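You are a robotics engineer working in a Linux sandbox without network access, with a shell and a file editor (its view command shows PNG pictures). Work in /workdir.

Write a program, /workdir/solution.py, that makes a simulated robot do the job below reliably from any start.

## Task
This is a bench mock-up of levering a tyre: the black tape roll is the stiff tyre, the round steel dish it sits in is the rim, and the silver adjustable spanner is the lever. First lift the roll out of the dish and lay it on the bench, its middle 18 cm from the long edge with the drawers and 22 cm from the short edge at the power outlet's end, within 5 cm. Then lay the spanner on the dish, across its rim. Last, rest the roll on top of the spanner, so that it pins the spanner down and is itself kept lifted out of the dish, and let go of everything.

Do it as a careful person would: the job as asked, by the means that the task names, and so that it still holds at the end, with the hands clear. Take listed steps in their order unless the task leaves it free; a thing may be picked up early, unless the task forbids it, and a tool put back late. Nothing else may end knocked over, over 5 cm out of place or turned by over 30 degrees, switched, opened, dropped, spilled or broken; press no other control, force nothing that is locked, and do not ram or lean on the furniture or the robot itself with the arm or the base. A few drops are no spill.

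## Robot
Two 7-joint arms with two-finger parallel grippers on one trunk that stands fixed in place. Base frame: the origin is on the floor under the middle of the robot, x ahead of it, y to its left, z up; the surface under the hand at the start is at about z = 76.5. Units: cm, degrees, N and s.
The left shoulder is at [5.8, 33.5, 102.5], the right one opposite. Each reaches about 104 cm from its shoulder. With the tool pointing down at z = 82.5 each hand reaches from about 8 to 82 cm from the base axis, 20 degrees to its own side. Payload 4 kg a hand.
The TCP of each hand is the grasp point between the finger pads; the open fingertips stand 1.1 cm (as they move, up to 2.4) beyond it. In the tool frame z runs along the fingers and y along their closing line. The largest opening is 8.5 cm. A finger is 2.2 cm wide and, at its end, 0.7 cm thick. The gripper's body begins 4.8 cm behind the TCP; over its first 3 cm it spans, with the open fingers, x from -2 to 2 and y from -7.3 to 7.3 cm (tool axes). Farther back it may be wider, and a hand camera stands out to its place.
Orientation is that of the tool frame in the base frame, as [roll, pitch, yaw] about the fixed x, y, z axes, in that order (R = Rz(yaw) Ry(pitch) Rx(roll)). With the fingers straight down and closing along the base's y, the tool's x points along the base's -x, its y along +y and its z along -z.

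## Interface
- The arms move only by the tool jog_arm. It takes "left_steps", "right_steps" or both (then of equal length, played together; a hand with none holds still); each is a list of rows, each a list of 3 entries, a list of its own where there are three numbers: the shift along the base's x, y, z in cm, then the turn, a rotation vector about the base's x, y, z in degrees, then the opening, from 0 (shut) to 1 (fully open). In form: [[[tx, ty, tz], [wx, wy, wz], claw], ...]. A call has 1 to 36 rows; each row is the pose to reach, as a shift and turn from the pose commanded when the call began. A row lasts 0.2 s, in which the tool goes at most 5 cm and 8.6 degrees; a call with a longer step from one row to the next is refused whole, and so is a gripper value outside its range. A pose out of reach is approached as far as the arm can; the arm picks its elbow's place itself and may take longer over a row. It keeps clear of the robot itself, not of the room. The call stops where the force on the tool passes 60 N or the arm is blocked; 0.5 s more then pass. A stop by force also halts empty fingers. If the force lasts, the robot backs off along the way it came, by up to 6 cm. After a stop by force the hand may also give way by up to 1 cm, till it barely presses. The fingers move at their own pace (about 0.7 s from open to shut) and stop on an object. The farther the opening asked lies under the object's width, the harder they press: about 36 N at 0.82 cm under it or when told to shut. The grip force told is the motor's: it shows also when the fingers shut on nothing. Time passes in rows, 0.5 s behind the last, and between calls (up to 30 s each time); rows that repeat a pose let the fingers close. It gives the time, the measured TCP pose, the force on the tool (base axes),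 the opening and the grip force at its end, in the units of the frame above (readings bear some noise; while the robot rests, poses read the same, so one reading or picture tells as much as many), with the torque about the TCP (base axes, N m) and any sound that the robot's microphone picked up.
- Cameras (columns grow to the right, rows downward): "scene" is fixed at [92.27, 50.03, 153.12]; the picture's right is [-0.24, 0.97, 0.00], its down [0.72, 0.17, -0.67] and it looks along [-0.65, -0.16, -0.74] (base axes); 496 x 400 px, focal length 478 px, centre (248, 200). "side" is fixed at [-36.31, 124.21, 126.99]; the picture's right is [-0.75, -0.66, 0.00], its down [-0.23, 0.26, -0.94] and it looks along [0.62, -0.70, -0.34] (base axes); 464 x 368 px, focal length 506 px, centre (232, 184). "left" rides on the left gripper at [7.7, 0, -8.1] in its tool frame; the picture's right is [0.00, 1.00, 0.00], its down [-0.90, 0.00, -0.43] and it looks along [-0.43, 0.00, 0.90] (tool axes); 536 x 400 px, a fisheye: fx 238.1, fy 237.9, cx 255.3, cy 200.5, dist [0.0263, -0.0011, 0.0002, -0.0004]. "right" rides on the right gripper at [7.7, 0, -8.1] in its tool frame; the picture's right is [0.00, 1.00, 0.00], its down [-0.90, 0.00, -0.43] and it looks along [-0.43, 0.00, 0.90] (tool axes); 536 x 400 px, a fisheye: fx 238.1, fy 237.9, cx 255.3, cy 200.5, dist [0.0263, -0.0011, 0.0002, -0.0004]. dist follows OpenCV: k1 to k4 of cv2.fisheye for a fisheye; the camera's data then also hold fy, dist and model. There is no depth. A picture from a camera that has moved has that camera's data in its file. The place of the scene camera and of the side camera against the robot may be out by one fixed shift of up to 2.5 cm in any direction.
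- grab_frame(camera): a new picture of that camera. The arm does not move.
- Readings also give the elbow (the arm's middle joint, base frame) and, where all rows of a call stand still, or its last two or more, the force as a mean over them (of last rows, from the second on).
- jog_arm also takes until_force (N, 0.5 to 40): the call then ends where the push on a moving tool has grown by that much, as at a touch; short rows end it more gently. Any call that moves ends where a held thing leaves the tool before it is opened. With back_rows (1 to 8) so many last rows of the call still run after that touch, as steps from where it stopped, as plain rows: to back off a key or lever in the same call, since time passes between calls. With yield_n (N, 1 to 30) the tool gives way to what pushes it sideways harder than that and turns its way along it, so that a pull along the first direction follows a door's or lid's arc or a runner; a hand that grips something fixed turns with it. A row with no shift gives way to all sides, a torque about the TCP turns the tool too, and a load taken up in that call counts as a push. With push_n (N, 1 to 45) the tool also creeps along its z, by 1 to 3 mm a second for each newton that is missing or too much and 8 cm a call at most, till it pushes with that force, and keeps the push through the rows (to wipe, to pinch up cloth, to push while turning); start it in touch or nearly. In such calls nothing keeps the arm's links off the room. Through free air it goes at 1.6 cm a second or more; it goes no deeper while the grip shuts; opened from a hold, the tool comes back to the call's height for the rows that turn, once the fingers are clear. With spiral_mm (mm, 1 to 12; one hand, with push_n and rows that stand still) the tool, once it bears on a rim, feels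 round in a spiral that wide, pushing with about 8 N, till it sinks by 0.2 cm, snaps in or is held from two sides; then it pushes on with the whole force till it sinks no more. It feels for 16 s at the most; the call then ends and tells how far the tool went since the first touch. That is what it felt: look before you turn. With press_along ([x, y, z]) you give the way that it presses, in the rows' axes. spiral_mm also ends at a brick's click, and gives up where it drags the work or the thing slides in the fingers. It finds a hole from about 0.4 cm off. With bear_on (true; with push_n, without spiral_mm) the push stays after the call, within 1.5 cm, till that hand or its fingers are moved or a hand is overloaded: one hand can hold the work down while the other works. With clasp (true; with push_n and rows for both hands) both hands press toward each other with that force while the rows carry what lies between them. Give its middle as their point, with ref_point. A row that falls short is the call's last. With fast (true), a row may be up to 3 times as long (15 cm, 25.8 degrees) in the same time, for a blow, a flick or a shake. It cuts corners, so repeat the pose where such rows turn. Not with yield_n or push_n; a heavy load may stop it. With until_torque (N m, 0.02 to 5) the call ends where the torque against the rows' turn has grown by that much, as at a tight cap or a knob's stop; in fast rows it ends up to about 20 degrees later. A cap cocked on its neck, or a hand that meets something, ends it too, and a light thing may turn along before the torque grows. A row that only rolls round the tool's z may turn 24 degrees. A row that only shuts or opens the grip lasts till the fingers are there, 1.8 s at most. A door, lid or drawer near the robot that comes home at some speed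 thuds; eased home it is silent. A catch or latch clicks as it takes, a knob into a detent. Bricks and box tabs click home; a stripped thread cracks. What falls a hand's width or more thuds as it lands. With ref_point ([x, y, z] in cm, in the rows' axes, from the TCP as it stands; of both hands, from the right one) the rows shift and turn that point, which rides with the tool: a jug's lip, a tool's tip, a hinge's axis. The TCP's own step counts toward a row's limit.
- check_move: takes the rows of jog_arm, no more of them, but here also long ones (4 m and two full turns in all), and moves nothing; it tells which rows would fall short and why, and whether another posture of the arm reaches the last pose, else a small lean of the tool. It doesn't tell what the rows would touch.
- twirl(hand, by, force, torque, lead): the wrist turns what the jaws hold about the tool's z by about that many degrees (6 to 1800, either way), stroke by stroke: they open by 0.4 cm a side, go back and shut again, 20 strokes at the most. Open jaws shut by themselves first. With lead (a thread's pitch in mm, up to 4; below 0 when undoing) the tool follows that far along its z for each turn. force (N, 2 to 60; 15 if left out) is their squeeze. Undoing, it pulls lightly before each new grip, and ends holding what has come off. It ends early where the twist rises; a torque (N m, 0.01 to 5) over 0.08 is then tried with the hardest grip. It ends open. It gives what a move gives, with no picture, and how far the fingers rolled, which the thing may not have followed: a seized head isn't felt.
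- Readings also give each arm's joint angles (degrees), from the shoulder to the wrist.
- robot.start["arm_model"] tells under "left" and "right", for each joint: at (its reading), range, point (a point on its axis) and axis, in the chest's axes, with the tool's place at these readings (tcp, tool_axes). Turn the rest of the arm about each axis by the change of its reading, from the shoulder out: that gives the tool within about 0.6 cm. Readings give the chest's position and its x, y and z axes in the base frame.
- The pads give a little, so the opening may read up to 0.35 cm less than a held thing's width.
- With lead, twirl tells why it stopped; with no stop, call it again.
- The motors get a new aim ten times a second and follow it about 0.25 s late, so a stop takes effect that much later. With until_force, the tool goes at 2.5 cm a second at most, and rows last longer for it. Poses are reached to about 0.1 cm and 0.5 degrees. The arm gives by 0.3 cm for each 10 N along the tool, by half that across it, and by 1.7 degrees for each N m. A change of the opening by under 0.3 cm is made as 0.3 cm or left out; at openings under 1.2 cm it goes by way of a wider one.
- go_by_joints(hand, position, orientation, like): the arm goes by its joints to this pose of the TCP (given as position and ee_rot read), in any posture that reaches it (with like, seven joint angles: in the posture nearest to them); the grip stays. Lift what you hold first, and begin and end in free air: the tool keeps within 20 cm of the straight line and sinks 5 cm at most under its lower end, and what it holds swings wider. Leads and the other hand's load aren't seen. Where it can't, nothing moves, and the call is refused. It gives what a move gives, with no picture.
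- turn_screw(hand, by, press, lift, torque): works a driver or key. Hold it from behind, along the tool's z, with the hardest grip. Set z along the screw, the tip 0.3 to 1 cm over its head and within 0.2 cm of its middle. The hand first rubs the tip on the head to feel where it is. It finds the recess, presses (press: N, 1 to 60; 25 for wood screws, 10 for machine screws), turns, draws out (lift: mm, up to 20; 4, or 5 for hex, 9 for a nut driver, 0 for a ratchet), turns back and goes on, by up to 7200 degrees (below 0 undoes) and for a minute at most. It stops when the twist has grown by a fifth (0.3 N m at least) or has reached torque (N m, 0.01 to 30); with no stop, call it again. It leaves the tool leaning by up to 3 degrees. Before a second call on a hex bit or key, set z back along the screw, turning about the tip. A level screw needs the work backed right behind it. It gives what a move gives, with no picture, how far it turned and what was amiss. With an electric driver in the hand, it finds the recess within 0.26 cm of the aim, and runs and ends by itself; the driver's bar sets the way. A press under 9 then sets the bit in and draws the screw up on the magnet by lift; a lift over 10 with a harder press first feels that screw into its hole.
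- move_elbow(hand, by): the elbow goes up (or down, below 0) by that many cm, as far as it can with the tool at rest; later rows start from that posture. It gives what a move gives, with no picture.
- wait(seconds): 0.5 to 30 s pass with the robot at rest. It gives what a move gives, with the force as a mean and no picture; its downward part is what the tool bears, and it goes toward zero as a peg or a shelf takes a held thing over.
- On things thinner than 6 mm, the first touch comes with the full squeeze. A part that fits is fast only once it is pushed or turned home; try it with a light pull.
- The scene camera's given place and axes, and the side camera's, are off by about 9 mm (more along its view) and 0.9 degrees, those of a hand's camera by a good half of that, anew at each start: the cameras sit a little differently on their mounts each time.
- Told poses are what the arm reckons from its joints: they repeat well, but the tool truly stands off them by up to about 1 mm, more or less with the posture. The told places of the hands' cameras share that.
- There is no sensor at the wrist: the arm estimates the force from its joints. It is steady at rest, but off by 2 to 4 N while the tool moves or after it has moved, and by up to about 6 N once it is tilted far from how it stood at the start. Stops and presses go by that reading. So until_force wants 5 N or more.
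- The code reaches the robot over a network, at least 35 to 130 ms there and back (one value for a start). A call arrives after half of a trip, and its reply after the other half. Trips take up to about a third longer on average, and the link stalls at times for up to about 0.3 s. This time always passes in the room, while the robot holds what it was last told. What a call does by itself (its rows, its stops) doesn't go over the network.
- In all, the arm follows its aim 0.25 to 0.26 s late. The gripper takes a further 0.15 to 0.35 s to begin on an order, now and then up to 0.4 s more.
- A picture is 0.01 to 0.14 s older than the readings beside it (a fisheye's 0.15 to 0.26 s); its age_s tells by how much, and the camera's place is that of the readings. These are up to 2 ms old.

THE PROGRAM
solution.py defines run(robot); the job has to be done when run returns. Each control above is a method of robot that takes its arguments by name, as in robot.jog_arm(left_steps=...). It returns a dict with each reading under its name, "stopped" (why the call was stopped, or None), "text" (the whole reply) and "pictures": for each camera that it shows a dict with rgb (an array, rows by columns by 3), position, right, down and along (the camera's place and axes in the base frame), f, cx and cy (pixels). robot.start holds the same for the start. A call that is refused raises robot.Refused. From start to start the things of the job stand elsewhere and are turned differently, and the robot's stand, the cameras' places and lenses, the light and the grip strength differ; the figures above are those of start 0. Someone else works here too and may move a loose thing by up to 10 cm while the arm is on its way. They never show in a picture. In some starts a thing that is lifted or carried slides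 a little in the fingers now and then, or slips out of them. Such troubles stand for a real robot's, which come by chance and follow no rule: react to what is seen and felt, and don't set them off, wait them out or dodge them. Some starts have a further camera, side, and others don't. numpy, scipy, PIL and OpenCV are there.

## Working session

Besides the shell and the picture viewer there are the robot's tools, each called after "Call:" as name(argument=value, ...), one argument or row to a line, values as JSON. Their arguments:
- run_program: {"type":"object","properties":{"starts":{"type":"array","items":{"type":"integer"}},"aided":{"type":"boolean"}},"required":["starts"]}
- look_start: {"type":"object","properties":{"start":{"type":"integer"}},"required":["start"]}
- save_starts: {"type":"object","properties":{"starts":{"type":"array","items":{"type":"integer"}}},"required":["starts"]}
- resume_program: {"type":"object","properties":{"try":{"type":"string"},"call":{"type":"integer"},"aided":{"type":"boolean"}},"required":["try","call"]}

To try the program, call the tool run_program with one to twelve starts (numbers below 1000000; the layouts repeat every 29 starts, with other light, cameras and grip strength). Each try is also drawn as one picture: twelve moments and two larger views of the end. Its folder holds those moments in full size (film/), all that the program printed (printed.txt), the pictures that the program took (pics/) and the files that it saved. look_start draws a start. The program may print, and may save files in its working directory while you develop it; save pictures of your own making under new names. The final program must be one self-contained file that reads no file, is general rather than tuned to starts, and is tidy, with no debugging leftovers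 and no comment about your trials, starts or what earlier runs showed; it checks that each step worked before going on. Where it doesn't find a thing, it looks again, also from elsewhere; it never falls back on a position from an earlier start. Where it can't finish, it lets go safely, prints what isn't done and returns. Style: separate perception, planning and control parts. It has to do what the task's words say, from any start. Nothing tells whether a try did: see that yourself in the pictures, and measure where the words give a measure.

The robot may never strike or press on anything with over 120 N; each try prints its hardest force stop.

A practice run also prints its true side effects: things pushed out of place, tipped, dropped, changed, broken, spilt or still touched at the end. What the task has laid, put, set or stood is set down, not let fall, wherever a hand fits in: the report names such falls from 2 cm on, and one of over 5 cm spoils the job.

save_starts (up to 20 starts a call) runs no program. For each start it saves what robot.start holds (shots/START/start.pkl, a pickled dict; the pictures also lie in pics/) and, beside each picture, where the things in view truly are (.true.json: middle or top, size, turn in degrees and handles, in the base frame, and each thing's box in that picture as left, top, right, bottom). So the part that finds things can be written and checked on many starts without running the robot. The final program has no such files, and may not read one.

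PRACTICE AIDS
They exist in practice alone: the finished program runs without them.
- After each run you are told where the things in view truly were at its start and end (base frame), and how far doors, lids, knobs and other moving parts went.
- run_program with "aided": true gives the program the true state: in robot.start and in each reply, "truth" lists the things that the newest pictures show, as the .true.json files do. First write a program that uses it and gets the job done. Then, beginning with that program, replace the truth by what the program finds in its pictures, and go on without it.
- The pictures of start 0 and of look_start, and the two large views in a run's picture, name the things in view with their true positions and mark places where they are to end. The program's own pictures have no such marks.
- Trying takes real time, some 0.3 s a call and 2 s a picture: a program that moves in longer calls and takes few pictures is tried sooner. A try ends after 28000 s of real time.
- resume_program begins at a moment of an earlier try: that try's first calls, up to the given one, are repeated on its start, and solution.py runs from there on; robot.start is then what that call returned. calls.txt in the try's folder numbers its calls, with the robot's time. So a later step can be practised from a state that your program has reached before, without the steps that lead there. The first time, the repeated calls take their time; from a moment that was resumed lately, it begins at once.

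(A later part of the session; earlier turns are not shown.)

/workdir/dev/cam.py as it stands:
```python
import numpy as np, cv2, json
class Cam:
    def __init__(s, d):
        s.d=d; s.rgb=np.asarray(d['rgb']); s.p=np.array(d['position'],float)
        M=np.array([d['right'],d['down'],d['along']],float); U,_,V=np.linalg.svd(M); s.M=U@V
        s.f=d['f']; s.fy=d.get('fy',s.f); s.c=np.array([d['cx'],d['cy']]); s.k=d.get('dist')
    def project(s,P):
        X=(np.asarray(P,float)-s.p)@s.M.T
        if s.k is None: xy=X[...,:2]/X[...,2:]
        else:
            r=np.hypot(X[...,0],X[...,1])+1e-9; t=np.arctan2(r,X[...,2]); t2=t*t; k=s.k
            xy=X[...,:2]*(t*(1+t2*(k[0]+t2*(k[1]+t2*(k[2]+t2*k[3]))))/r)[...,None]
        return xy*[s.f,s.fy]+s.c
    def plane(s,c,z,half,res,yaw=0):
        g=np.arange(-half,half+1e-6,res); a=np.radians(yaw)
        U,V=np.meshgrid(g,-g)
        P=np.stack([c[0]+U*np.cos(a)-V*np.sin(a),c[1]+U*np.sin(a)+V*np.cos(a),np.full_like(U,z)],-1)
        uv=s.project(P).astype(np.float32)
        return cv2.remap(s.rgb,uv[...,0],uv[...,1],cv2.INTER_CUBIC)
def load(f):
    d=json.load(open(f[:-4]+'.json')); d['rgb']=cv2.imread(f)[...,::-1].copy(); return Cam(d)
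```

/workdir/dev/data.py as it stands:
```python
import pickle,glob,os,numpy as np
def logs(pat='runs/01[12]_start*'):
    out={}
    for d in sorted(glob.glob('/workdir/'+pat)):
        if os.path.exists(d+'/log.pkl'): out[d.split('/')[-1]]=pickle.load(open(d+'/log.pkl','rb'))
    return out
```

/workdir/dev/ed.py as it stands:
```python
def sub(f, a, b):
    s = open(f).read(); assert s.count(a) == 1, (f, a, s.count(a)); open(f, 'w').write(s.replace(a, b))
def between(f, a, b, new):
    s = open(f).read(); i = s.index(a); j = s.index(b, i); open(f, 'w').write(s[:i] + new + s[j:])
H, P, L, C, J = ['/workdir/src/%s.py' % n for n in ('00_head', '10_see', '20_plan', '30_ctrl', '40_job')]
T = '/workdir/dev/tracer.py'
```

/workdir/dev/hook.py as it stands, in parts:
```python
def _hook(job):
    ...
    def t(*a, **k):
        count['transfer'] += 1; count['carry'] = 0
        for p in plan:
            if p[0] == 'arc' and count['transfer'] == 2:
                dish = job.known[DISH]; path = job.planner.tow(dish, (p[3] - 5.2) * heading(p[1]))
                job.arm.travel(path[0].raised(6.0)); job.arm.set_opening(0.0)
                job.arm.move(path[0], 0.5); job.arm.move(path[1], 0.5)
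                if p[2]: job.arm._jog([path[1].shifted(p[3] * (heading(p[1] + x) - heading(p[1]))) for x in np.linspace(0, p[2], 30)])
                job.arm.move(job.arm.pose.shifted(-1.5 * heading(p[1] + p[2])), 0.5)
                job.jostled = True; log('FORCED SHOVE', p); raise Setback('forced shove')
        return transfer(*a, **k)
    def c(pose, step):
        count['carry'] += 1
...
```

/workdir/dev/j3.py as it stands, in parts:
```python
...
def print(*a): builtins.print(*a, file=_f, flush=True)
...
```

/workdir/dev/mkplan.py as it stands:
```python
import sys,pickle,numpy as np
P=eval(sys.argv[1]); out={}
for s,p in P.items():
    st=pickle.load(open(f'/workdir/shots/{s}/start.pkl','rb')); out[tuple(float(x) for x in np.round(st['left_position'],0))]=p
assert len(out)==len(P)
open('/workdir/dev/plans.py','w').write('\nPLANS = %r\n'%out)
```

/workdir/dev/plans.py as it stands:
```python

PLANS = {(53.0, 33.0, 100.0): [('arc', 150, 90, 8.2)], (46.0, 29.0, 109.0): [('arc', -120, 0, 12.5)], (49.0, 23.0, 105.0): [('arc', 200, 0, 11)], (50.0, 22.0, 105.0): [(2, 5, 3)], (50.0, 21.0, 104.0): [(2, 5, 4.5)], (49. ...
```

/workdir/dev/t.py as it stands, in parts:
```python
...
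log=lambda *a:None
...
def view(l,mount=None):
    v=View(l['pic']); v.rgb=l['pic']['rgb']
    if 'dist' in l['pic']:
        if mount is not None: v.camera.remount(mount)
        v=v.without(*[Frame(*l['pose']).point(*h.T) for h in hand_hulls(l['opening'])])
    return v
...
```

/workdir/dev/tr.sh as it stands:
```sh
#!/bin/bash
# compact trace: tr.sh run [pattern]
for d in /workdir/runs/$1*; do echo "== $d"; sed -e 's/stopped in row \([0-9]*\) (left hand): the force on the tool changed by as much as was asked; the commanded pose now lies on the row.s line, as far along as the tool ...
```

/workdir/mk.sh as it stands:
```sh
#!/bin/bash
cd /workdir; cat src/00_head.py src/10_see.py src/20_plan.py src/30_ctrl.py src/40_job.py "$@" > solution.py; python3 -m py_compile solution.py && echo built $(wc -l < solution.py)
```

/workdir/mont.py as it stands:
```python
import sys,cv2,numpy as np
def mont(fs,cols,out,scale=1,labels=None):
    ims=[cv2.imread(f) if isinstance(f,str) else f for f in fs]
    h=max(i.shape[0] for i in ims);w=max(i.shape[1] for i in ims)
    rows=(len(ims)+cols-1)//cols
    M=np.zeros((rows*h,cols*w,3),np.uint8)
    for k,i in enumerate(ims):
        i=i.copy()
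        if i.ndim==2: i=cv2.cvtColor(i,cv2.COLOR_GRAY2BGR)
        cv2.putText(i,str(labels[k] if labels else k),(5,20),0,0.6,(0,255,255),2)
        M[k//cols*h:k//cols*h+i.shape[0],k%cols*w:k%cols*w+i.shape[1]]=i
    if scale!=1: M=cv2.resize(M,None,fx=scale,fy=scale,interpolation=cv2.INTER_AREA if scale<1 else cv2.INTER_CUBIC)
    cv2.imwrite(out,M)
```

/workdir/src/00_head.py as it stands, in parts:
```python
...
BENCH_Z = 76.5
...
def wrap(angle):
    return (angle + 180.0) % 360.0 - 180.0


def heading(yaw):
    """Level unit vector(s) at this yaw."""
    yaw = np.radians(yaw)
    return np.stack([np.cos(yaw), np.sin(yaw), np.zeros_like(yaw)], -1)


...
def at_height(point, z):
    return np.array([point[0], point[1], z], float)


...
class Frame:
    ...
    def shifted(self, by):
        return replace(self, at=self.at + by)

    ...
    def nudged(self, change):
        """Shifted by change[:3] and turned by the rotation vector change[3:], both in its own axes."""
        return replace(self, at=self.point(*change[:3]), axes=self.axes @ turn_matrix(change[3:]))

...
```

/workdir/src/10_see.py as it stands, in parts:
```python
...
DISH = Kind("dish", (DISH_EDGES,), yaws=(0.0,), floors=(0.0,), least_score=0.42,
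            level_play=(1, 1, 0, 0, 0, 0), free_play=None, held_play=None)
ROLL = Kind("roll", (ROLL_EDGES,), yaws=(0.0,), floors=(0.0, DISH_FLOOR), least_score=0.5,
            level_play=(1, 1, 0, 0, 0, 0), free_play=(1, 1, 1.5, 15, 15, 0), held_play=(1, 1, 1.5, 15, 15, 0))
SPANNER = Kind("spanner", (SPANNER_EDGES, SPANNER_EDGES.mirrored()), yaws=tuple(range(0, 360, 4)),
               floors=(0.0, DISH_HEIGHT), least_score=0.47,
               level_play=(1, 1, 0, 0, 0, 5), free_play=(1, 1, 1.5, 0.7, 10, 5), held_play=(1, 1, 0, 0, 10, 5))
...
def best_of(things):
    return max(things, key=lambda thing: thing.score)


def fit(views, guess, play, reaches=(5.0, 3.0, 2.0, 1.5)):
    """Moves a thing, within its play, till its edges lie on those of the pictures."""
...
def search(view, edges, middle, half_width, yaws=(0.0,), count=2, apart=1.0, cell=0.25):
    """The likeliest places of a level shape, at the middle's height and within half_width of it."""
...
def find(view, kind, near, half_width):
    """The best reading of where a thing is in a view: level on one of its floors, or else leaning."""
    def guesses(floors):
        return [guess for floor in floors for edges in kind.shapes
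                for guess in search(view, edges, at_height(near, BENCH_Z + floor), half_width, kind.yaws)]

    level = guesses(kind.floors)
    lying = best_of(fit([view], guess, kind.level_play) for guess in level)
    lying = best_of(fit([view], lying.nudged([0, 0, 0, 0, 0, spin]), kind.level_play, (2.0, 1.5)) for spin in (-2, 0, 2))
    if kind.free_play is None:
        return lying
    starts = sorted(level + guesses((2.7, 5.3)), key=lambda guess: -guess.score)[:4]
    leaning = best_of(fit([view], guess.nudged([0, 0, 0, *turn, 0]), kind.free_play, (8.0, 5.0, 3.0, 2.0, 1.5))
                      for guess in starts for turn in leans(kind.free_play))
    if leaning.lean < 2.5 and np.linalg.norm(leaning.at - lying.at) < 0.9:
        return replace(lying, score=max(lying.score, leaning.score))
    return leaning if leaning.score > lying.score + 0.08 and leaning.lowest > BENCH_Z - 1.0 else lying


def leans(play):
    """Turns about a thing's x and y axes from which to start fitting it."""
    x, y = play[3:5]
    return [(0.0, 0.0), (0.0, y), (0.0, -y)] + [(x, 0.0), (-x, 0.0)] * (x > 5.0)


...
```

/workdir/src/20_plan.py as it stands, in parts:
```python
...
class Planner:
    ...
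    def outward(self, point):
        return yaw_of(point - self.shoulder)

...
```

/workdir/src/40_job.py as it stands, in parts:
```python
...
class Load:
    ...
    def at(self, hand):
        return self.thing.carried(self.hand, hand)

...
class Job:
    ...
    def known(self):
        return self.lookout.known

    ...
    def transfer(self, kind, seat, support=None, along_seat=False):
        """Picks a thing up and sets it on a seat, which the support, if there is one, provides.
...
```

View /workdir/v/q6.png

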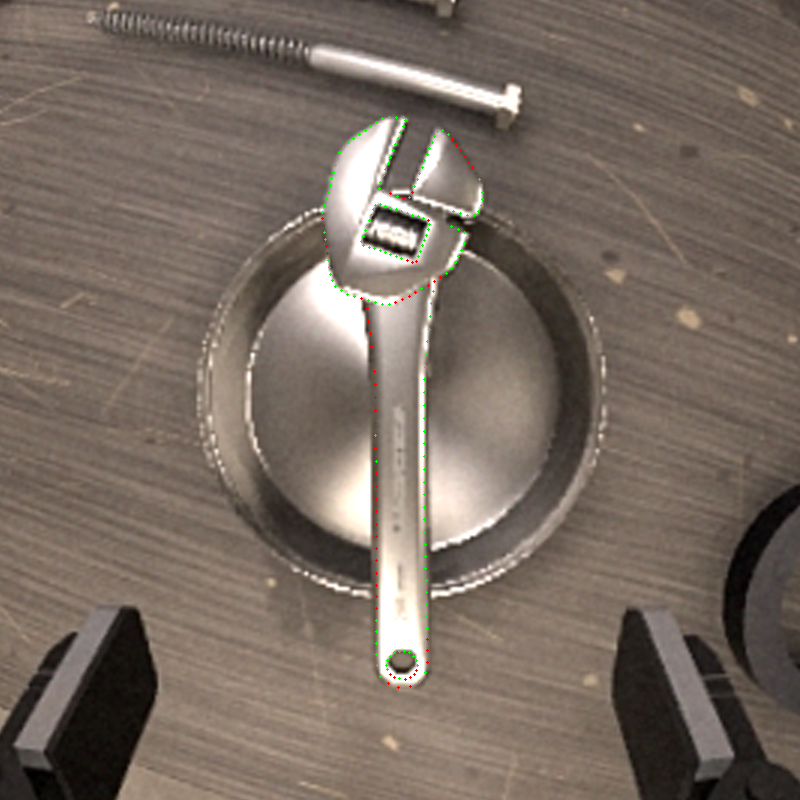

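```bash
cd /workdir/dev && cat > q9.py <<'EOF'
from t import *
import re
from multiprocessing import Pool
def both(view,kind,near,half_width=16):
    def guesses(floors):
        return [guess for floor in floors for edges in kind.shapes for guess in search(view, edges, at_height(near, BENCH_Z + floor), half_width, kind.yaws)]
    level = guesses(kind.floors)
    lying = best_of(fit([view], guess, kind.level_play) for guess in level)
    starts = sorted(level + guesses((2.7, 5.3)), key=lambda guess: -guess.score)[:4]
    leaning = best_of(fit([view], guess.nudged([0, 0, 0, *turn, 0]), kind.free_play, (8.0, 5.0, 3.0, 2.0, 1.5)) for guess in starts for turn in leans(kind.free_play))
    return lying,leaning
def job(d):
    out=[]
    try: L=pickle.load(open(d+'/log.pkl','rb')); lines=open(d+'/trace.txt').readlines()
    except Exception: return out
    for line in lines:
        m=re.search(r'locate (spanner|roll).*TRUE \[([^\]]*)\] y(\S+) t(\S+) pic (\d+)',line)
        if not m: continue
        tl=float(m[4]); tl=min(tl,180-tl); l=L[int(m[5])]; name={'spanner':S,'roll':R}[m[1]]
        z=l['truth'][name]['centre'][2]
        if 'mount' not in l or (tl<2 and min(abs(z-np.array([77.3,81.4,81.1,77.1,77.7,79.1])))<.3) or abs(z-83)<.3: continue
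        v=view(l,l['mount']); T=l['truth'][name]
        a,b=both(v,{S:SPANNER,R:ROLL}[name],np.array(T['centre']))
        out.append('%s %s %s true z%.1f t%d | level %.1f %.2f | lean z%.1f l%.0f %.2f  margin %.2f'%(d[-12:],m[5],m[1],z,tl,a.at[2],a.score,b.at[2],b.lean,b.score,b.score-a.score))
    return out
if __name__=='__main__':
    print('\n'.join(sum(Pool(2).map(job,sorted(glob.glob('/workdir/runs/0*'))),[])))
EOF
time python3 q9.py
```

```text
/023_start10 28 spanner true z77.0 t3 | level 76.5 0.69 | lean z76.6 l1 0.71  margin 0.02
/023_start10 30 spanner true z77.0 t3 | level 76.5 0.70 | lean z76.5 l1 0.72  margin 0.02
/023_start10 36 spanner true z81.1 t3 | level 80.7 0.76 | lean z80.5 l0 0.79  margin 0.03
/023_start10 43 spanner true z81.1 t3 | level 80.7 0.58 | lean z80.5 l0 0.62  margin 0.03
/023_start14 58 spanner true z77.0 t3 | level 76.5 0.65 | lean z76.4 l1 0.68  margin 0.03
/023_start14 61 spanner true z77.0 t3 | level 76.5 0.66 | lean z76.5 l2 0.69  margin 0.02
/023_start14 67 spanner true z81.1 t3 | level 80.7 0.62 | lean z80.6 l1 0.67  margin 0.04
/023_start14 74 spanner true z81.1 t3 | level 80.7 0.47 | lean z80.6 l2 0.54  margin 0.08
/023_start16 28 spanner true z77.0 t3 | level 76.5 0.72 | lean z76.4 l1 0.75  margin 0.02
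/023_start16 30 spanner true z77.0 t3 | level 76.5 0.73 | lean z76.4 l1 0.76  margin 0.03
/023_start16 32 spanner true z77.0 t3 | level 76.5 0.78 | lean z76.5 l0 0.78  margin 0.00
/023_start16 37 spanner true z81.1 t3 | level 80.7 0.73 | lean z80.5 l2 0.75  margin 0.01
/023_start16 39 spanner true z81.1 t3 | level 80.7 0.60 | lean z80.5 l1 0.77  margin 0.17
/023_start16 45 spanner true z81.1 t3 | level 80.7 0.75 | lean z80.5 l1 0.78  margin 0.04
/023_start16 52 spanner true z81.1 t3 | level 80.7 0.59 | lean z80.5 l1 0.59  margin 0.01
s/023_start4 15 roll true z80.5 t34 | level 77.9 0.31 | lean z79.3 l33 0.66  margin 0.35
s/023_start4 17 roll true z80.5 t34 | level 77.9 0.31 | lean z79.3 l33 0.67  margin 0.36
s/023_start5 15 roll true z80.4 t31 | level 77.9 0.24 | lean z79.2 l31 0.61  margin 0.36
s/023_start5 17 roll true z80.4 t31 | level 77.9 0.24 | lean z79.3 l31 0.63  margin 0.39
s/023_start9 25 spanner true z81.3 t2 | level 80.7 0.66 | lean z76.8 l17 0.75  margin 0.09
s/023_start9 27 spanner true z81.3 t2 | level 80.7 0.68 | lean z79.7 l1 0.75  margin 0.07
real	0m25.234s
user	0m29.578s
sys	0m1.781s
```

```bash
cd /workdir/dev && python3 - <<'EOF'
from ed import *
sub(P,'leaning.score > lying.score + 0.08','leaning.score > lying.score + 0.12')
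sub('/workdir/dev/hook.py','''        return transfer(*a, **k)
''','''            if p[0] == 'lean' and count['transfer'] == 2:
                sp, dish = job.known[SPANNER], job.known[DISH]; out = job.planner.outward(dish.at)
                sign = 1 if abs(wrap(sp.yaw - job.planner.outward(sp.at))) < 90 else -1
                job.planner.least_tilt = lambda point: 24.0
                try: transfer(SPANNER, a[1].shifted(p[1] * sign * heading(out)))
                finally: del job.planner.least_tilt
                job.jostled = True; job.set_by_hand.discard(SPANNER); log('FORCED LEAN', p); return
        return transfer(*a, **k)
''')
EOF
python3 mkplan.py "{0:[('lean',5)],9:[('lean',8)],20:[('lean',-5)],8:[('lean',-12)],13:[('lean',5)],10:[('lean',8)],11:[('lean',-5)],1:[('lean',-12)]}"; cd ..; ./mk.sh dev/tracer.py dev/hook.py dev/plans.py; cat dev/plans.py
```

```text
built 1394

PLANS = {(44.0, 59.0, 100.0): [('lean', 5)], (51.0, 56.0, 98.0): [('lean', 8)], (46.0, 57.0, 107.0): [('lean', -5)], (50.0, 22.0, 105.0): [('lean', -12)], (49.0, 23.0, 104.0): [('lean', 5)], (46.0, 30.0, 109.0): [('lean', 8)], (50.0, 22.0, 101.0): [('lean', -5)], (48.0, 26.0, 106.0): [('lean', -12)]}
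```

Call:
run_program(
  starts=[0,9,20,8,13,10,11,1],
  aided=true,
)

```text
start 0: the program ran to its end; ended at 291 s after 146 calls; force stops 0; side effects: none; picture: runs/030_start0/film.png
truly, at the start (base frame, cm): gaffer tape roll middle [44.0, 43.0, 79.1], turned -90.0 degrees; workbench front top [36.0, 69.0, 76.5], turned -90.0 degrees; adjustable spanner middle [38.1, 66.9, 77.3], turned -146.0 degrees; steel parts dish middle [44.0, 43.0, 78.6], turned -90.0 degrees; medium lag bolt middle [57.0, 52.7, 77.3], turned -90.0 degrees; short lag bolt middle [61.5, 54.2, 77.3], turned -90.0 degrees; grey thermometer trigger middle [54.9, 78.7, 78.6], slid to -0.0 (shut 0.0, open 0.7); infrared thermometer middle [56.1, 77.2, 78.6], turned 180.0 degrees; impact socket middle [68.0, 68.0, 78.4], turned -90.0 degrees; impact socket middle [66.5, 74.0, 78.5], turned -90.0 degrees; flat washer middle [68.5, 48.0, 76.6], turned -90.0 degrees; middle bench drawer middle [38.2, 69.5, 65.5], slid to 0.0 (shut 0.0, open 32.0); flat washer middle [69.3, 43.8, 76.6], turned -90.0 degrees; wood chip middle [74.0, 66.5, 76.6], turned 53.0 degrees; flat washer middle [68.5, 39.6, 76.6], turned -90.0 degrees; wood chip middle [75.0, 80.0, 77.8], turned 50.0 degrees
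truly, at the end (base frame, cm): gaffer tape roll middle [44.5, 43.5, 83.0], turned -69.0 degrees; workbench front top [36.0, 69.0, 76.5], turned -90.0 degrees; adjustable spanner middle [44.6, 43.8, 81.4], turned -142.0 degrees; steel parts dish middle [44.0, 43.1, 78.6], turned -91.0 degrees; medium lag bolt middle [57.0, 52.7, 77.3], turned -90.0 degrees; short lag bolt middle [61.5, 54.2, 77.3], turned -90.0 degrees; flat washer middle [68.5, 39.6, 76.6], turned -90.0 degrees; flat washer middle [68.5, 48.0, 76.6], turned -90.0 degrees; flat washer middle [69.3, 43.8, 76.6], turned -90.0 degrees; right bench drawer middle [38.2, 27.7, 65.5], slid to 0.0 (shut 0.0, open 32.0); impact socket middle [68.0, 68.0, 78.4], turned -90.0 degrees; middle bench drawer middle [38.2, 69.5, 65.5], slid to 0.0 (shut 0.0, open 32.0); grey thermometer trigger middle [54.9, 78.7, 78.6], slid to -0.0 (shut 0.0, open 0.7)
truly, parts that move: grey thermometer trigger slides from 0 (shut) to 7 (open) mm: -0 at the start, -0 to -0 on the way, -0 at the end; middle bench drawer slides from 0 (shut) to 320 (open) mm: 0 at the start, 0 to 0 on the way, 0 at the end; right bench drawer slides from 0 (shut) to 320 (open) mm: 0 at the start, 0 to 0 on the way, 0 at the end
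Done.

start 9: the program ran to its end; ended at 533 s after 262 calls; force stops 0; side effects: none; picture: runs/030_start9/film.png
truly, at the start (base frame, cm): gaffer tape roll middle [44.0, 43.0, 79.1], turned -90.0 degrees; workbench front top [36.0, 69.0, 76.5], turned -90.0 degrees; adjustable spanner middle [26.3, 52.4, 77.3], turned 81.0 degrees; steel parts dish middle [44.0, 43.0, 78.6], turned -90.0 degrees; medium lag bolt middle [57.0, 52.7, 77.3], turned -90.0 degrees; short lag bolt middle [61.5, 54.2, 77.3], turned -90.0 degrees; flat washer middle [68.5, 48.0, 76.6], turned -90.0 degrees; impact socket middle [68.0, 68.0, 78.4], turned -90.0 degrees; grey thermometer trigger middle [54.9, 78.7, 78.6], slid to -0.0 (shut 0.0, open 0.7); flat washer middle [69.3, 43.8, 76.6], turned -90.0 degrees; infrared thermometer middle [56.1, 77.2, 78.6], turned 180.0 degrees; impact socket middle [66.5, 74.0, 78.5], turned -90.0 degrees; flat washer middle [68.5, 39.6, 76.6], turned -90.0 degrees; wood chip middle [74.0, 66.5, 76.6], turned 53.0 degrees; middle bench drawer middle [38.2, 69.5, 65.5], slid to 0.0 (shut 0.0, open 32.0); battery pack middle [83.9, 44.2, 78.9], turned 70.0 degrees
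truly, at the end (base frame, cm): gaffer tape roll middle [44.0, 42.7, 83.0], turned -90.0 degrees; workbench front top [36.0, 69.0, 76.5], turned -90.0 degrees; adjustable spanner middle [43.7, 42.7, 81.4], turned 12.0 degrees; steel parts dish middle [44.0, 42.8, 78.6], turned -90.0 degrees; medium lag bolt middle [57.0, 52.7, 77.3], turned -90.0 degrees; short lag bolt middle [61.5, 54.2, 77.3], turned -90.0 degrees; flat washer middle [68.5, 39.6, 76.6], turned -90.0 degrees; flat washer middle [68.5, 48.0, 76.6], turned -90.0 degrees; flat washer middle [69.3, 43.8, 76.6], turned -90.0 degrees; impact socket middle [68.0, 68.0, 78.4], turned -90.0 degrees
truly, parts that move: grey thermometer trigger slides from 0 (shut) to 7 (open) mm: -0 at the start, -0 to -0 on the way, -0 at the end; middle bench drawer slides from 0 (shut) to 320 (open) mm: 0 at the start, 0 to 0 on the way, 0 at the end; right bench drawer slides from 0 (shut) to 320 (open) mm: 0 at the start, 0 to 0 on the way, 0 at the end
Setback: the spanner does not come to lie so that it can be taken.
Done.

start 20: the program ran to its end; ended at 297 s after 143 calls; force stops 0; side effects: none; picture: runs/030_start20/film.png
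truly, at the start (base frame, cm): gaffer tape roll middle [44.0, 43.0, 79.1], turned -90.0 degrees; workbench front top [36.0, 69.0, 76.5], turned -90.0 degrees; adjustable spanner middle [32.3, 71.1, 77.3], turned 90.0 degrees; steel parts dish middle [44.0, 43.0, 78.6], turned -90.0 degrees; medium lag bolt middle [57.0, 52.7, 77.3], turned -90.0 degrees; short lag bolt middle [61.5, 54.2, 77.3], turned -90.0 degrees; grey thermometer trigger middle [54.9, 78.7, 78.6], slid to -0.0 (shut 0.0, open 0.7); infrared thermometer middle [56.1, 77.2, 78.6], turned 180.0 degrees; impact socket middle [68.0, 68.0, 78.4], turned -90.0 degrees; flat washer middle [68.5, 48.0, 76.6], turned -90.0 degrees; impact socket middle [66.5, 74.0, 78.5], turned -90.0 degrees; flat washer middle [69.3, 43.8, 76.6], turned -90.0 degrees; flat washer middle [68.5, 39.6, 76.6], turned -90.0 degrees; middle bench drawer middle [38.2, 69.5, 65.5], slid to 0.0 (shut 0.0, open 32.0)
truly, at the end (base frame, cm): gaffer tape roll middle [44.1, 42.7, 83.0], turned -94.0 degrees; workbench front top [36.0, 69.0, 76.5], turned -90.0 degrees; adjustable spanner middle [43.7, 42.7, 81.4], turned 11.0 degrees; steel parts dish middle [44.0, 42.9, 78.6], turned -91.0 degrees; medium lag bolt middle [57.0, 52.7, 77.3], turned -90.0 degrees; short lag bolt middle [61.5, 54.2, 77.3], turned -90.0 degrees; right bench drawer middle [38.2, 27.7, 65.5], slid to 0.0 (shut 0.0, open 32.0); flat washer middle [68.5, 39.6, 76.6], turned -90.0 degrees; flat washer middle [68.5, 48.0, 76.6], turned -90.0 degrees; flat washer middle [69.3, 43.8, 76.6], turned -90.0 degrees; impact socket middle [68.0, 68.0, 78.4], turned -90.0 degrees; middle bench drawer middle [38.2, 69.5, 65.5], slid to 0.0 (shut 0.0, open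 32.0)
truly, parts that move: grey thermometer trigger slides from 0 (shut) to 7 (open) mm: -0 at the start, -0 to -0 on the way, -0 at the end; middle bench drawer slides from 0 (shut) to 320 (open) mm: 0 at the start, 0 to 0 on the way, 0 at the end; right bench drawer slides from 0 (shut) to 320 (open) mm: 0 at the start, 0 to 0 on the way, 0 at the end
Done.

start 8: the program ran to its end; ended at 313 s after 155 calls; force stops 0; side effects: none; picture: runs/030_start8/film.png
truly, at the start (base frame, cm): gaffer tape roll middle [68.6, -0.7, 79.1], turned -135.0 degrees; workbench front top [81.3, 23.4, 76.5], turned -135.0 degrees; adjustable spanner middle [66.9, 16.4, 77.3], turned -129.0 degrees; steel parts dish middle [68.6, -0.7, 78.6], turned -135.0 degrees; battery charger middle [75.0, -38.2, 81.8], turned -135.0 degrees; right bench drawer middle [53.7, -7.4, 65.5], slid to 0.0 (shut 0.0, open 32.0); flat washer middle [83.5, -20.4, 76.6], turned -135.0 degrees; flat washer middle [87.0, -18.0, 76.6], turned -135.0 degrees; medium lag bolt middle [84.7, -3.0, 77.3], turned -135.0 degrees; battery charger cord middle [72.7, -52.1, 77.3]
truly, at the end (base frame, cm): gaffer tape roll middle [68.5, -1.0, 83.0], turned -144.0 degrees; workbench front top [81.3, 23.4, 76.5], turned -135.0 degrees; adjustable spanner middle [69.0, -1.0, 81.4], turned 152.0 degrees; steel parts dish middle [68.6, -0.8, 78.6], turned -135.0 degrees; medium lag bolt middle [84.7, -3.0, 77.3], turned -135.0 degrees; short lag bolt middle [88.9, -5.2, 77.3], turned -135.0 degrees; flat washer middle [83.5, -20.4, 76.6], turned -135.0 degrees; flat washer middle [89.5, -14.5, 76.6], turned -135.0 degrees; flat washer middle [87.0, -18.0, 76.6], turned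 -135.0 degrees; battery charger plug middle [73.1, -57.5, 82.9], turned -135.0 degrees; impact socket middle [103.2, 0.0, 78.4], turned -135.0 degrees
truly, parts that move: right bench drawer slides from 0 (shut) to 320 (open) mm: 0 at the start, 0 to 0 on the way, 0 at the end; middle bench drawer slides from 0 (shut) to 320 (open) mm: 0 at the start, 0 to 0 on the way, 0 at the end; grey thermometer trigger slides from 0 (shut) to 7 (open) mm: -0 at the start, -0 to -0 on the way, -0 at the end
Setback: there is no way to reach the place to set it down.
Done.

start 13: the program ran to its end; ended at 272 s after 146 calls; force stops 0; side effects: none; picture: runs/030_start13/film.png
truly, at the start (base frame, cm): gaffer tape roll middle [65.1, -4.2, 79.1], turned -135.0 degrees; workbench front top [77.8, 19.8, 76.5], turned -135.0 degrees; adjustable spanner middle [75.6, 28.8, 77.3], turned -159.0 degrees; steel parts dish middle [65.1, -4.2, 78.6], turned -135.0 degrees; battery charger middle [71.4, -41.7, 81.8], turned -135.0 degrees; right bench drawer middle [50.1, -10.9, 65.5], slid to 0.0 (shut 0.0, open 32.0); flat washer middle [80.0, -24.0, 76.6], turned -135.0 degrees; medium lag bolt middle [81.1, -6.5, 77.3], turned -135.0 degrees; flat washer middle [83.5, -21.6, 76.6], turned -135.0 degrees; short lag bolt middle [85.3, -8.7, 77.3], turned -135.0 degrees; flat washer middle [85.9, -18.0, 76.6], turned -135.0 degrees
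truly, at the end (base frame, cm): gaffer tape roll middle [65.5, -4.8, 83.0], turned -135.0 degrees; workbench front top [77.8, 19.8, 76.5], turned -135.0 degrees; adjustable spanner middle [65.9, -4.8, 81.4], turned 148.0 degrees; steel parts dish middle [65.0, -4.2, 78.6], turned -135.0 degrees; medium lag bolt middle [81.1, -6.5, 77.3], turned -135.0 degrees; short lag bolt middle [85.3, -8.7, 77.3], turned -135.0 degrees; flat washer middle [80.0, -24.0, 76.6], turned -135.0 degrees; flat washer middle [85.9, -18.0, 76.6], turned -135.0 degrees; flat washer middle [83.5, -21.6, 76.6], turned -135.0 degrees; battery charger plug middle [69.5, -61.0, 82.9], turned -135.0 degrees; battery charger cord middle [69.1, -55.6, 77.3]; impact socket middle [99.7, -3.5, 78.4], turned -135.0 degrees; battery charger middle [71.4, -41.7, 81.8], turned -135.0 degrees; grey thermometer trigger middle [97.9, 13.3, 78.6], slid to -0.0 (shut 0.0, open 0.7)
truly, parts that move: right bench drawer slides from 0 (shut) to 320 (open) mm: 0 at the start, 0 to 0 on the way, 0 at the end; middle bench drawer slides from 0 (shut) to 320 (open) mm: 0 at the start, 0 to 0 on the way, 0 at the end; grey thermometer trigger slides from 0 (shut) to 7 (open) mm: -0 at the start, -0 to -0 on the way, -0 at the end; left bench drawer slides from 0 (shut) to 320 (open) mm: 0 at the start, 0 to 0 on the way, 0 at the end
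Done.

start 10: the program ran to its end; ended at 977 s after 511 calls; force stops 0; side effects: none; picture: runs/030_start10/film.png
truly, at the start (base frame, cm): gaffer tape roll middle [68.6, -0.7, 79.1], turned -135.0 degrees; workbench front top [81.3, 23.4, 76.5], turned -135.0 degrees; adjustable spanner middle [72.8, 27.0, 77.3], turned -128.0 degrees; steel parts dish middle [68.6, -0.7, 78.6], turned -135.0 degrees; right bench drawer middle [53.7, -7.4, 65.5], slid to 0.0 (shut 0.0, open 32.0); medium lag bolt middle [84.7, -3.0, 77.3], turned -135.0 degrees; flat washer middle [83.5, -20.4, 76.6], turned -135.0 degrees; battery charger middle [75.0, -38.2, 81.8], turned -135.0 degrees; flat washer middle [87.0, -18.0, 76.6], turned -135.0 degrees; short lag bolt middle [88.9, -5.2, 77.3], turned -135.0 degrees; flat washer middle [89.5, -14.5, 76.6], turned -135.0 degrees
truly, at the end (base frame, cm): gaffer tape roll middle [68.9, -1.1, 83.0], turned -137.0 degrees; workbench front top [81.3, 23.4, 76.5], turned -135.0 degrees; adjustable spanner middle [69.3, -1.1, 81.4], turned 152.0 degrees; steel parts dish middle [68.6, -0.9, 78.6], turned -134.0 degrees; medium lag bolt middle [84.7, -3.0, 77.3], turned -135.0 degrees; short lag bolt middle [88.9, -5.2, 77.3], turned -135.0 degrees; flat washer middle [83.5, -20.4, 76.6], turned -135.0 degrees; flat washer middle [89.5, -14.5, 76.6], turned -135.0 degrees; flat washer middle [87.0, -18.0, 76.6], turned -135.0 degrees; right bench drawer middle [53.7, -7.4, 65.5], slid to 0.0 (shut 0.0, open 32.0); battery charger plug middle [73.1, -57.5, 82.9], turned -135.0 degrees; impact socket middle [103.2, 0.0, 78.4], turned -135.0 degrees; middle bench drawer middle [83.2, 22.2, 65.5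], slid to 0.0 (shut 0.0, open 32.0); battery charger middle [75.0, -38.2, 81.8], turned -135.0 degrees; battery charger cord middle [72.7, -52.1, 77.3]
truly, parts that move: right bench drawer slides from 0 (shut) to 320 (open) mm: 0 at the start, 0 to 0 on the way, 0 at the end; middle bench drawer slides from 0 (shut) to 320 (open) mm: 0 at the start, 0 to 0 on the way, 0 at the end; grey thermometer trigger slides from 0 (shut) to 7 (open) mm: -0 at the start, -0 to -0 on the way, -0 at the end
Setback: there is no way to reach the place to set it down.
Setback: there is no way to reach the place to set it down.
Setback: there is no way to reach the place to set it down.
Setback: there is no way to reach the place to set it down.
Setback: there is no way to reach the place to set it down.
Setback: the spanner met nothing to rest on.
Setback: there is no way to reach the place to set it down.
Setback: there is no way to reach the place to set it down.
Done.

start 11: the program ran to its end; ended at 512 s after 264 calls; force stops 0; side effects: parts dish was pushed out of place; picture: runs/030_start11/film.png
truly, at the start (base frame, cm): gaffer tape roll middle [68.6, -0.7, 79.1], turned -135.0 degrees; workbench front top [81.3, 23.4, 76.5], turned -135.0 degrees; adjustable spanner middle [78.8, 23.4, 77.3], turned -35.0 degrees; steel parts dish middle [68.6, -0.7, 78.6], turned -135.0 degrees; right bench drawer middle [53.7, -7.4, 65.5], slid to 0.0 (shut 0.0, open 32.0)
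truly, at the end (base frame, cm): gaffer tape roll middle [66.4, -6.0, 83.0], turned -139.0 degrees; workbench front top [81.3, 23.4, 76.5], turned -135.0 degrees; adjustable spanner middle [66.1, -5.8, 81.4], turned -32.0 degrees; steel parts dish middle [66.5, -6.0, 78.6], turned 170.0 degrees; medium lag bolt middle [84.7, -3.0, 77.3], turned -135.0 degrees; short lag bolt middle [88.9, -5.2, 77.3], turned -135.0 degrees; flat washer middle [83.5, -20.4, 76.6], turned -135.0 degrees; flat washer middle [87.0, -18.0, 76.6], turned -135.0 degrees; flat washer middle [89.5, -14.5, 76.6], turned -135.0 degrees; battery charger plug middle [73.1, -57.5, 82.9], turned -135.0 degrees; battery charger middle [75.0, -38.2, 81.8], turned -135.0 degrees; battery charger cord middle [72.7, -52.1, 77.3]
truly, parts that move: right bench drawer slides from 0 (shut) to 320 (open) mm: 0 at the start, 0 to 0 on the way, 0 at the end; middle bench drawer slides from 0 (shut) to 320 (open) mm: 0 at the start, 0 to 0 on the way, 0 at the end; grey thermometer trigger slides from 0 (shut) to 7 (open) mm: -0 at the start, -0 to -0 on the way, -0 at the end
Setback: the dish is no longer where it was.
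Setback: the dish is no longer where it was.
Done.

start 1: the program ran to its end; ended at 370 s after 190 calls; force stops 0; side effects: none; picture: runs/030_start1/film.png
truly, at the start (base frame, cm): gaffer tape roll middle [72.1, 2.8, 79.1], turned -135.0 degrees; workbench front top [84.8, 26.9, 76.5], turned -135.0 degrees; adjustable spanner middle [80.7, 24.6, 77.3], turned -34.0 degrees; steel parts dish middle [72.1, 2.8, 78.6], turned -135.0 degrees; right bench drawer middle [57.2, -3.9, 65.5], slid to 0.0 (shut 0.0, open 32.0); battery charger middle [78.5, -34.6, 81.8], turned -135.0 degrees; flat washer middle [87.0, -16.9, 76.6], turned -135.0 degrees; medium lag bolt middle [88.2, 0.5, 77.3], turned -135.0 degrees; flat washer middle [90.6, -14.5, 76.6], turned -135.0 degrees
truly, at the end (base frame, cm): gaffer tape roll middle [71.9, 2.7, 83.0], turned -147.0 degrees; workbench front top [84.8, 26.9, 76.5], turned -135.0 degrees; adjustable spanner middle [71.6, 2.9, 81.4], turned -26.0 degrees; steel parts dish middle [72.1, 2.7, 78.6], turned -134.0 degrees; medium lag bolt middle [88.2, 0.5, 77.3], turned -135.0 degrees; short lag bolt middle [92.4, -1.6, 77.3], turned -135.0 degrees; flat washer middle [87.0, -16.9, 76.6], turned -135.0 degrees; right bench drawer middle [57.2, -3.9, 65.5], slid to 0.0 (shut 0.0, open 32.0); flat washer middle [93.0, -10.9, 76.6], turned -135.0 degrees; flat washer middle [90.6, -14.5, 76.6], turned -135.0 degrees; battery charger plug middle [76.6, -53.9, 82.9], turned -135.0 degrees; impact socket middle [106.8, 3.6, 78.4], turned -135.0 degrees; middle bench drawer middle [86.7, 25.7, 65.5], slid to 0.0 (shut 0.0, open 32.0)
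truly, parts that move: right bench drawer slides from 0 (shut) to 320 (open) mm: 0 at the start, 0 to 0 on the way, 0 at the end; middle bench drawer slides from 0 (shut) to 320 (open) mm: 0 at the start, 0 to 0 on the way, 0 at the end; grey thermometer trigger slides from 0 (shut) to 7 (open) mm: -0 at the start, -0 to -0 on the way, -0 at the end
Setback: the spanner does not sit in the fingers as it should.
Done.
```

```bash
cd /workdir && for s in 9 11 1; do dev/tr.sh 030_start$s/ . | sed -n '1p;/FORCED/,$p' | grep -vE 'locate roll|shove' | cut -c1-190 | head -48; done
```

```text
== /workdir/runs/030_start9/calls.txt
== /workdir/runs/030_start11/calls.txt
== /workdir/runs/030_start1/calls.txtsed: can't read /workdir/runs/030_start9/calls.txt/trace.txt: Not a directory
sed: can't read /workdir/runs/030_start9/film/trace.txt: No such file or directory
sed: can't read /workdir/runs/030_start9/film.png/trace.txt: Not a directory
sed: can't read /workdir/runs/030_start9/log.pkl/trace.txt: Not a directory
sed: can't read /workdir/runs/030_start9/pics/trace.txt: No such file or directory
sed: can't read /workdir/runs/030_start9/printed.txt/trace.txt: Not a directory
sed: can't read /workdir/runs/030_start9/solution.py/trace.txt: Not a directory
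sed: can't read /workdir/runs/030_start9/trace.txt/trace.txt: Not a directory
sed: can't read /workdir/runs/030_start11/calls.txt/trace.txt: Not a directory
sed: can't read /workdir/runs/030_start11/film/trace.txt: No such file or directory
sed: can't read /workdir/runs/030_start11/film.png/trace.txt: Not a directory
sed: can't read /workdir/runs/030_start11/log.pkl/trace.txt: Not a directory
sed: can't read /workdir/runs/030_start11/pics/trace.txt: No such file or directory
sed: can't read /workdir/runs/030_start11/printed.txt/trace.txt: Not a directory
sed: can't read /workdir/runs/030_start11/solution.py/trace.txt: Not a directory
sed: can't read /workdir/runs/030_start11/trace.txt/trace.txt: Not a directory
sed: can't read /workdir/runs/030_start1/calls.txt/trace.txt: Not a directory
sed: can't read /workdir/runs/030_start1/film/trace.txt: No such file or directory
sed: can't read /workdir/runs/030_start1/film.png/trace.txt: Not a directory
sed: can't read /workdir/runs/030_start1/log.pkl/trace.txt: Not a directory
sed: can't read /workdir/runs/030_start1/pics/trace.txt: No such file or directory
sed: can't read /workdir/runs/030_start1/printed.txt/trace.txt: Not a directory
sed: can't read /workdir/runs/030_start1/solution.py/trace.txt: Not a directory
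sed: can't read /workdir/runs/030_start1/trace.txt/trace.txt: Not a directory
```

```bash
cd /workdir && cat > dev/t1.sh <<'EOF'
#!/bin/bash
# one trace from a marker on: t1.sh run_dir [from] [lines]
echo "== $1"; sed -e 's/stopped in row \([0-9]*\) (left hand): the force on the tool changed.*tool got/touch row \1/' -e 's/; the commanded pose is now the measured one//' -e 's/  */ /g' /workdir/runs/$1/trace.txt | sed -n "/${2:-survey}/,\$p" | grep -vE 'locate roll|^shove' | cut -c1-180 | head -${3:-40}
EOF
chmod +x dev/t1.sh; dev/t1.sh 030_start9 FORCED 26; dev/t1.sh 030_start11 FORCED 45;  dev/t1.sh 030_start1 FORCED 22
```

```text
== 030_start9
== 030_start11
FORCED LEAN lean -5
t171 locate spanner <[64.22 1.42 76.5 ] y-27.4 l0.0 s0.63> TRUE [63.8, 1.6, 80.9] y-28.0 t13 pic 25
t174 locate dish <[68.53 -0.92 76.5 ] y-2.0 l0.0 s0.67> TRUE [68.5, -0.9, 78.6] y-134.0 t0 pic 26
t176 locate spanner <[64.21 1.41 76.5 ] y-27.9 l0.0 s0.60> TRUE [63.8, 1.6, 80.9] y-28.0 t13 pic 27
grip <[60.5 3.38 78.95] [-28. -0. -0.]> o4.0 False local [-4.2 -0. 2.45] skew 0.00
still spanner True <[64.14 1.4 76.5 ] y-28.0 l0.0 s0.33> <[63.69 1.71 79.81] y-28.3 l9.6 s0.79> TRUE [63.8, 1.6, 80.9] y-28.0 t13 pic 28
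shut 1.98 16.40 [ 0.08 -0. 0. ]
lie <[60.56 3.35 78.95] [-28. -0. -0.]> <[63.83 1.32 78.01] y-25.4 l6.8 s0.56> TRUE [63.8, 1.5, 80.9] y-27.0 t13 -> <[60.56 3.35 78.95] [-68. -0. -0.]>
drag <[61.89 -0.27 78.39] y-65.7 l7.2 s0.56> <[60.69 3.39 79.3 ] [-68. 0. 0.]> 1.98
t213 locate spanner <[62.63 -0.42 76.5 ] y-65.4 l0.0 s0.61> TRUE [62.2, 0.0, 81.2] y-66.0 t17 pic 30
grip <[60.14 5.04 78.95] [-65. -0. 0.]> o4.0 False local [-6. 0. 2.45] skew 0.00
still spanner True <[62.61 -0.38 76.5 ] y-63.5 l0.0 s0.42> <[62.61 -0.38 76.5 ] y-63.6 l0.0 s0.43> TRUE [62.2, 0.0, 81.2] y-66.0 t17 pic 31
shut 2.20 15.90 [ 0.07 -0. 0.05]
drag <[62.63 -0.39 76.5 ] y-65.4 l0.0 s0.48> <[60.21 5.06 79. ] [-66. -0. -0.]> 2.20
t242 locate spanner <[62.23 -0.06 79.53] y-66.0 l11.0 s0.70> TRUE [62.3, 0.0, 81.2] y-67.0 t17 pic 33
grip <[62.4 -0.18 81.88] [-71. 15. -2.]> o4.2 True local [-0.27 0.06 2.34] skew -5.08
still spanner True <[62.27 0.07 80.41] y-66.4 l14.1 s0.66> <[62.27 0.1 80.1 ] y-66.3 l12.1 s0.66> TRUE [62.3, 0.0, 81.2] y-67.0 t17 pic 34
shut 2.13 24.90 [0.09 0.06 0.6 ]
still spanner True <[62.15 -0.26 79.4 ] y-65.7 l9.3 s0.37> <[61.99 -0.22 78.7 ] y-68.6 l0.8 s0.60> TRUE [62.4, -0.1, 81.3] y-72.0 t18 pic 35
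held <[61.88 -0.2 83.49] y-69.0 l10.8 s0.63> w 2.13 TRUE [62.2, -0.2, 84.8] y-72.0 t19 pic 36
held <[61.76 -0.22 83.78] y-68.7 l11.0 s0.64> w 2.13 TRUE [62.2, -0.2, 85.1] y-72.0 t19 pic 37
held <[68.26 -0.44 81.99] y-27.7 l2.7 s0.67> w 2.13 TRUE [68.1, -0.4, 83.3] y-29.0 t9 pic 38
still dish False <[68.32 -1.11 76.5 ] y-2.0 l0.0 s0.10> <[67.38 -4.84 76.5 ] y-2.0 l0.0 s0.75> TRUE [67.4, -4.7, 78.6] y-169.0 t0 pic 38
STOP touch row 23 <[62.51 0.01 83.05] [-70. 15. -4.]> 2.13
LET GO
t293 locate spanner <[62.58 -0.56 76.5 ] y-71.7 l0.0 s0.61> TRUE [62.3, -0.1, 81.2] y-72.0 t16 pic 40
t298 locate dish <[67.41 -4.74 76.5 ] y0.0 l0.0 s0.67> TRUE [67.4, -4.7, 78.6] y-169.0 t0 pic 42
t299 locate spanner <[62.24 -0.03 80.06] y-71.0 l13.0 s0.75> TRUE [62.3, -0.1, 81.2] y-72.0 t16 pic 43
grip <[62.51 -0.6 82.2 ] [-86. -4. -4.]> o4.7 False local [0.13 0.05 2.23] skew -14.79
still spanner True <[62.31 0.09 80. ] y-71.4 l11.9 s0.74> <[62.36 0.22 79.35] y-71.3 l8.9 s0.65> TRUE [62.3, -0.1, 81.2] y-72.0 t16 pic 44
shut 2.85 24.70 [-0.04 0.04 0.06]
lie <[62.58 -0.63 82.67] [-86. -6. -5.]> <[61.94 -0.02 79.95] y-69.6 l9.6 s0.68> TRUE [62.2, -0.2, 81.3] y-72.0 t17 -> <[62.58 -0.63 82.67] [-86. -6. -5.]>
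drag <[61.87 0.01 80.13] y-69.2 l9.9 s0.68> <[62.51 -0.61 82.85] [-85. -7. -5.]> 2.81
t336 locate spanner <[62.21 -0.28 80.12] y-70.9 l13.8 s0.71> TRUE [62.2, -0.3, 81.2] y-72.0 t17 pic 46
grip <[62.21 0.07 82.56] [-82. 1. -4.]> o4.5 False local [-0.9 0.06 2.29] skew -11.33
still spanner True <[62.18 -0.13 80.11] y-71.2 l12.2 s0.67> <[62.19 -0.13 80.11] y-71.2 l12.0 s0.67> TRUE [62.2, -0.3, 81.2] y-72.0 t17 pic 47
shut 0.00 20.10 [-0.1 0.1 0.16]
t363 locate spanner <[65.48 -0.74 80.14] y-92.4 l12.7 s0.75> TRUE [65.4, -0.8, 80.9] y-93.0 t14 pic 48
grip <[65.49 -0.99 82.48] [-92. 13. -1.]> o4.0 True local [-0.27 0. 2.34] skew 0.30
still spanner True <[65.44 -0.75 80.07] y-92.5 l12.2 s0.70> <[65.62 -0.79 79.42] y-93.6 l8.7 s0.68> TRUE [65.4, -0.8, 80.9] y-93.0 t14 pic 49
shut 2.24 25.20 [-0.01 0.04 0.03]
still spanner True <[65.4 -0.77 80.13] y-92.5 l12.6 s0.81> <[65.37 -0.76 79.92] y-92.2 l11.3 s0.80> TRUE [65.4, -0.8, 80.9] y-93.0 t14 pic 50
held <[65.4 -0.79 84.1 ] y-92.5 l12.7 s0.80> w 2.24 TRUE [65.4, -0.8, 84.9] y-93.0 t14 pic 51
held <[65.41 -0.79 84.1 ] y-92.5 l12.5 s0.82> w 2.24 TRUE [65.4, -0.8, 84.9] y-93.0 t14 pic 52
held <[66.83 -4.5 81.97] y-31.9 l0.4 s0.72> w 2.24 TRUE [66.8, -4.5, 82.8] y-32.0 t3 pic 53
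== 030_start1
FORCED LEAN lean -12
t200 locate spanner <[60.89 7.63 78.85] y-26.8 l12.9 s0.62> TRUE [60.6, 7.8, 80.0] y-27.0 t15 pic 28
t205 locate dish <[72.22 2.67 76.5 ] y2.0 l0.0 s0.62> TRUE [72.1, 2.7, 78.6] y-134.0 t0 pic 29
t208 locate spanner <[61.03 7.75 76.5 ] y-25.5 l0.0 s0.49> TRUE [60.6, 7.8, 80.0] y-27.0 t15 pic 30
grip <[60.78 7.86 79.19] [-25. 26. -0.]> o4.0 True local [-0.27 -0. 2.69] skew 0.00
still spanner True <[61.18 7.92 76.5 ] y-26.0 l0.0 s0.31> <[61.01 7.77 79.27] y-27.4 l15.0 s0.64> TRUE [60.6, 7.8, 80.0] y-27.0 t15 pic 31
shut 2.04 30.70 [ 0.01 -0.08 0.05]
still spanner True <[61.15 7.74 76.5 ] y-27.4 l0.0 s0.26> <[60.9 7.87 80.06] y-26.5 l9.5 s0.65> TRUE [60.6, 7.9, 80.0] y-27.0 t15 pic 32
held <[60.88 7.44 81.88] y-27.2 l4.3 s0.35> w 2.04 TRUE [60.6, 8.0, 85.4] y-27.0 t15 pic 33
held <[60.93 7.42 82.75] y-27.2 l3.9 s0.35> w 2.04 TRUE [60.7, 8.0, 86.3] y-27.0 t15 pic 34
LET GO
t266 locate spanner <[60.96 7.74 78.91] y-26.2 l13.4 s0.60> TRUE [60.6, 7.9, 80.0] y-26.0 t15 pic 37
t271 locate dish <[72.2 2.7 76.5] y0.0 l0.0 s0.60> TRUE [72.1, 2.7, 78.6] y-134.0 t0 pic 38
t274 locate spanner <[60.97 7.74 78.82] y-26.2 l13.3 s0.62> TRUE [60.6, 7.9, 80.0] y-26.0 t15 pic 39
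grip <[60.26 8.11 81.04] [-26. 39. -1.]> o4.0 True local [-0.27 0. 2.34] skew 0.27
still spanner True <[61.1 7.71 79.32] y-25.8 l14.2 s0.66> <[61.11 7.72 79.31] y-25.8 l14.3 s0.67> TRUE [60.6, 7.9, 80.0] y-26.0 t15 pic 40
shut 2.28 30.50 [0.04 0.05 0.01]
still spanner True <[61.34 7.74 78.89] y-27.1 l17.3 s0.74> <[61.3 7.75 78.96] y-27.0 l16.8 s0.75> TRUE [60.6, 7.9, 80.0] y-27.0 t15 pic 41
held <[61.09 7.75 84.75] y-26.9 l14.0 s0.79> w 2.28 TRUE [60.6, 7.8, 85.4] y-27.0 t15 pic 42
held <[61.08 7.76 84.75] y-26.9 l13.9 s0.79> w 2.28 TRUE [60.6, 7.8, 85.3] y-27.0 t15 pic 43
held <[71.63 2.92 81.96] y-25.6 l1.0 s0.76> w 2.28 TRUE [71.4, 2.9, 82.6] y-26.0 t2 pic 44
still dish True <[72.09 2.76 76.5 ] y0.0 l0.0 s0.59> <[72.09 2.76 76.5 ] y0.0 l0.0 s0.59> TRUE [72.1, 2.7, 78.6] y-134.0 t0 pic 44
```

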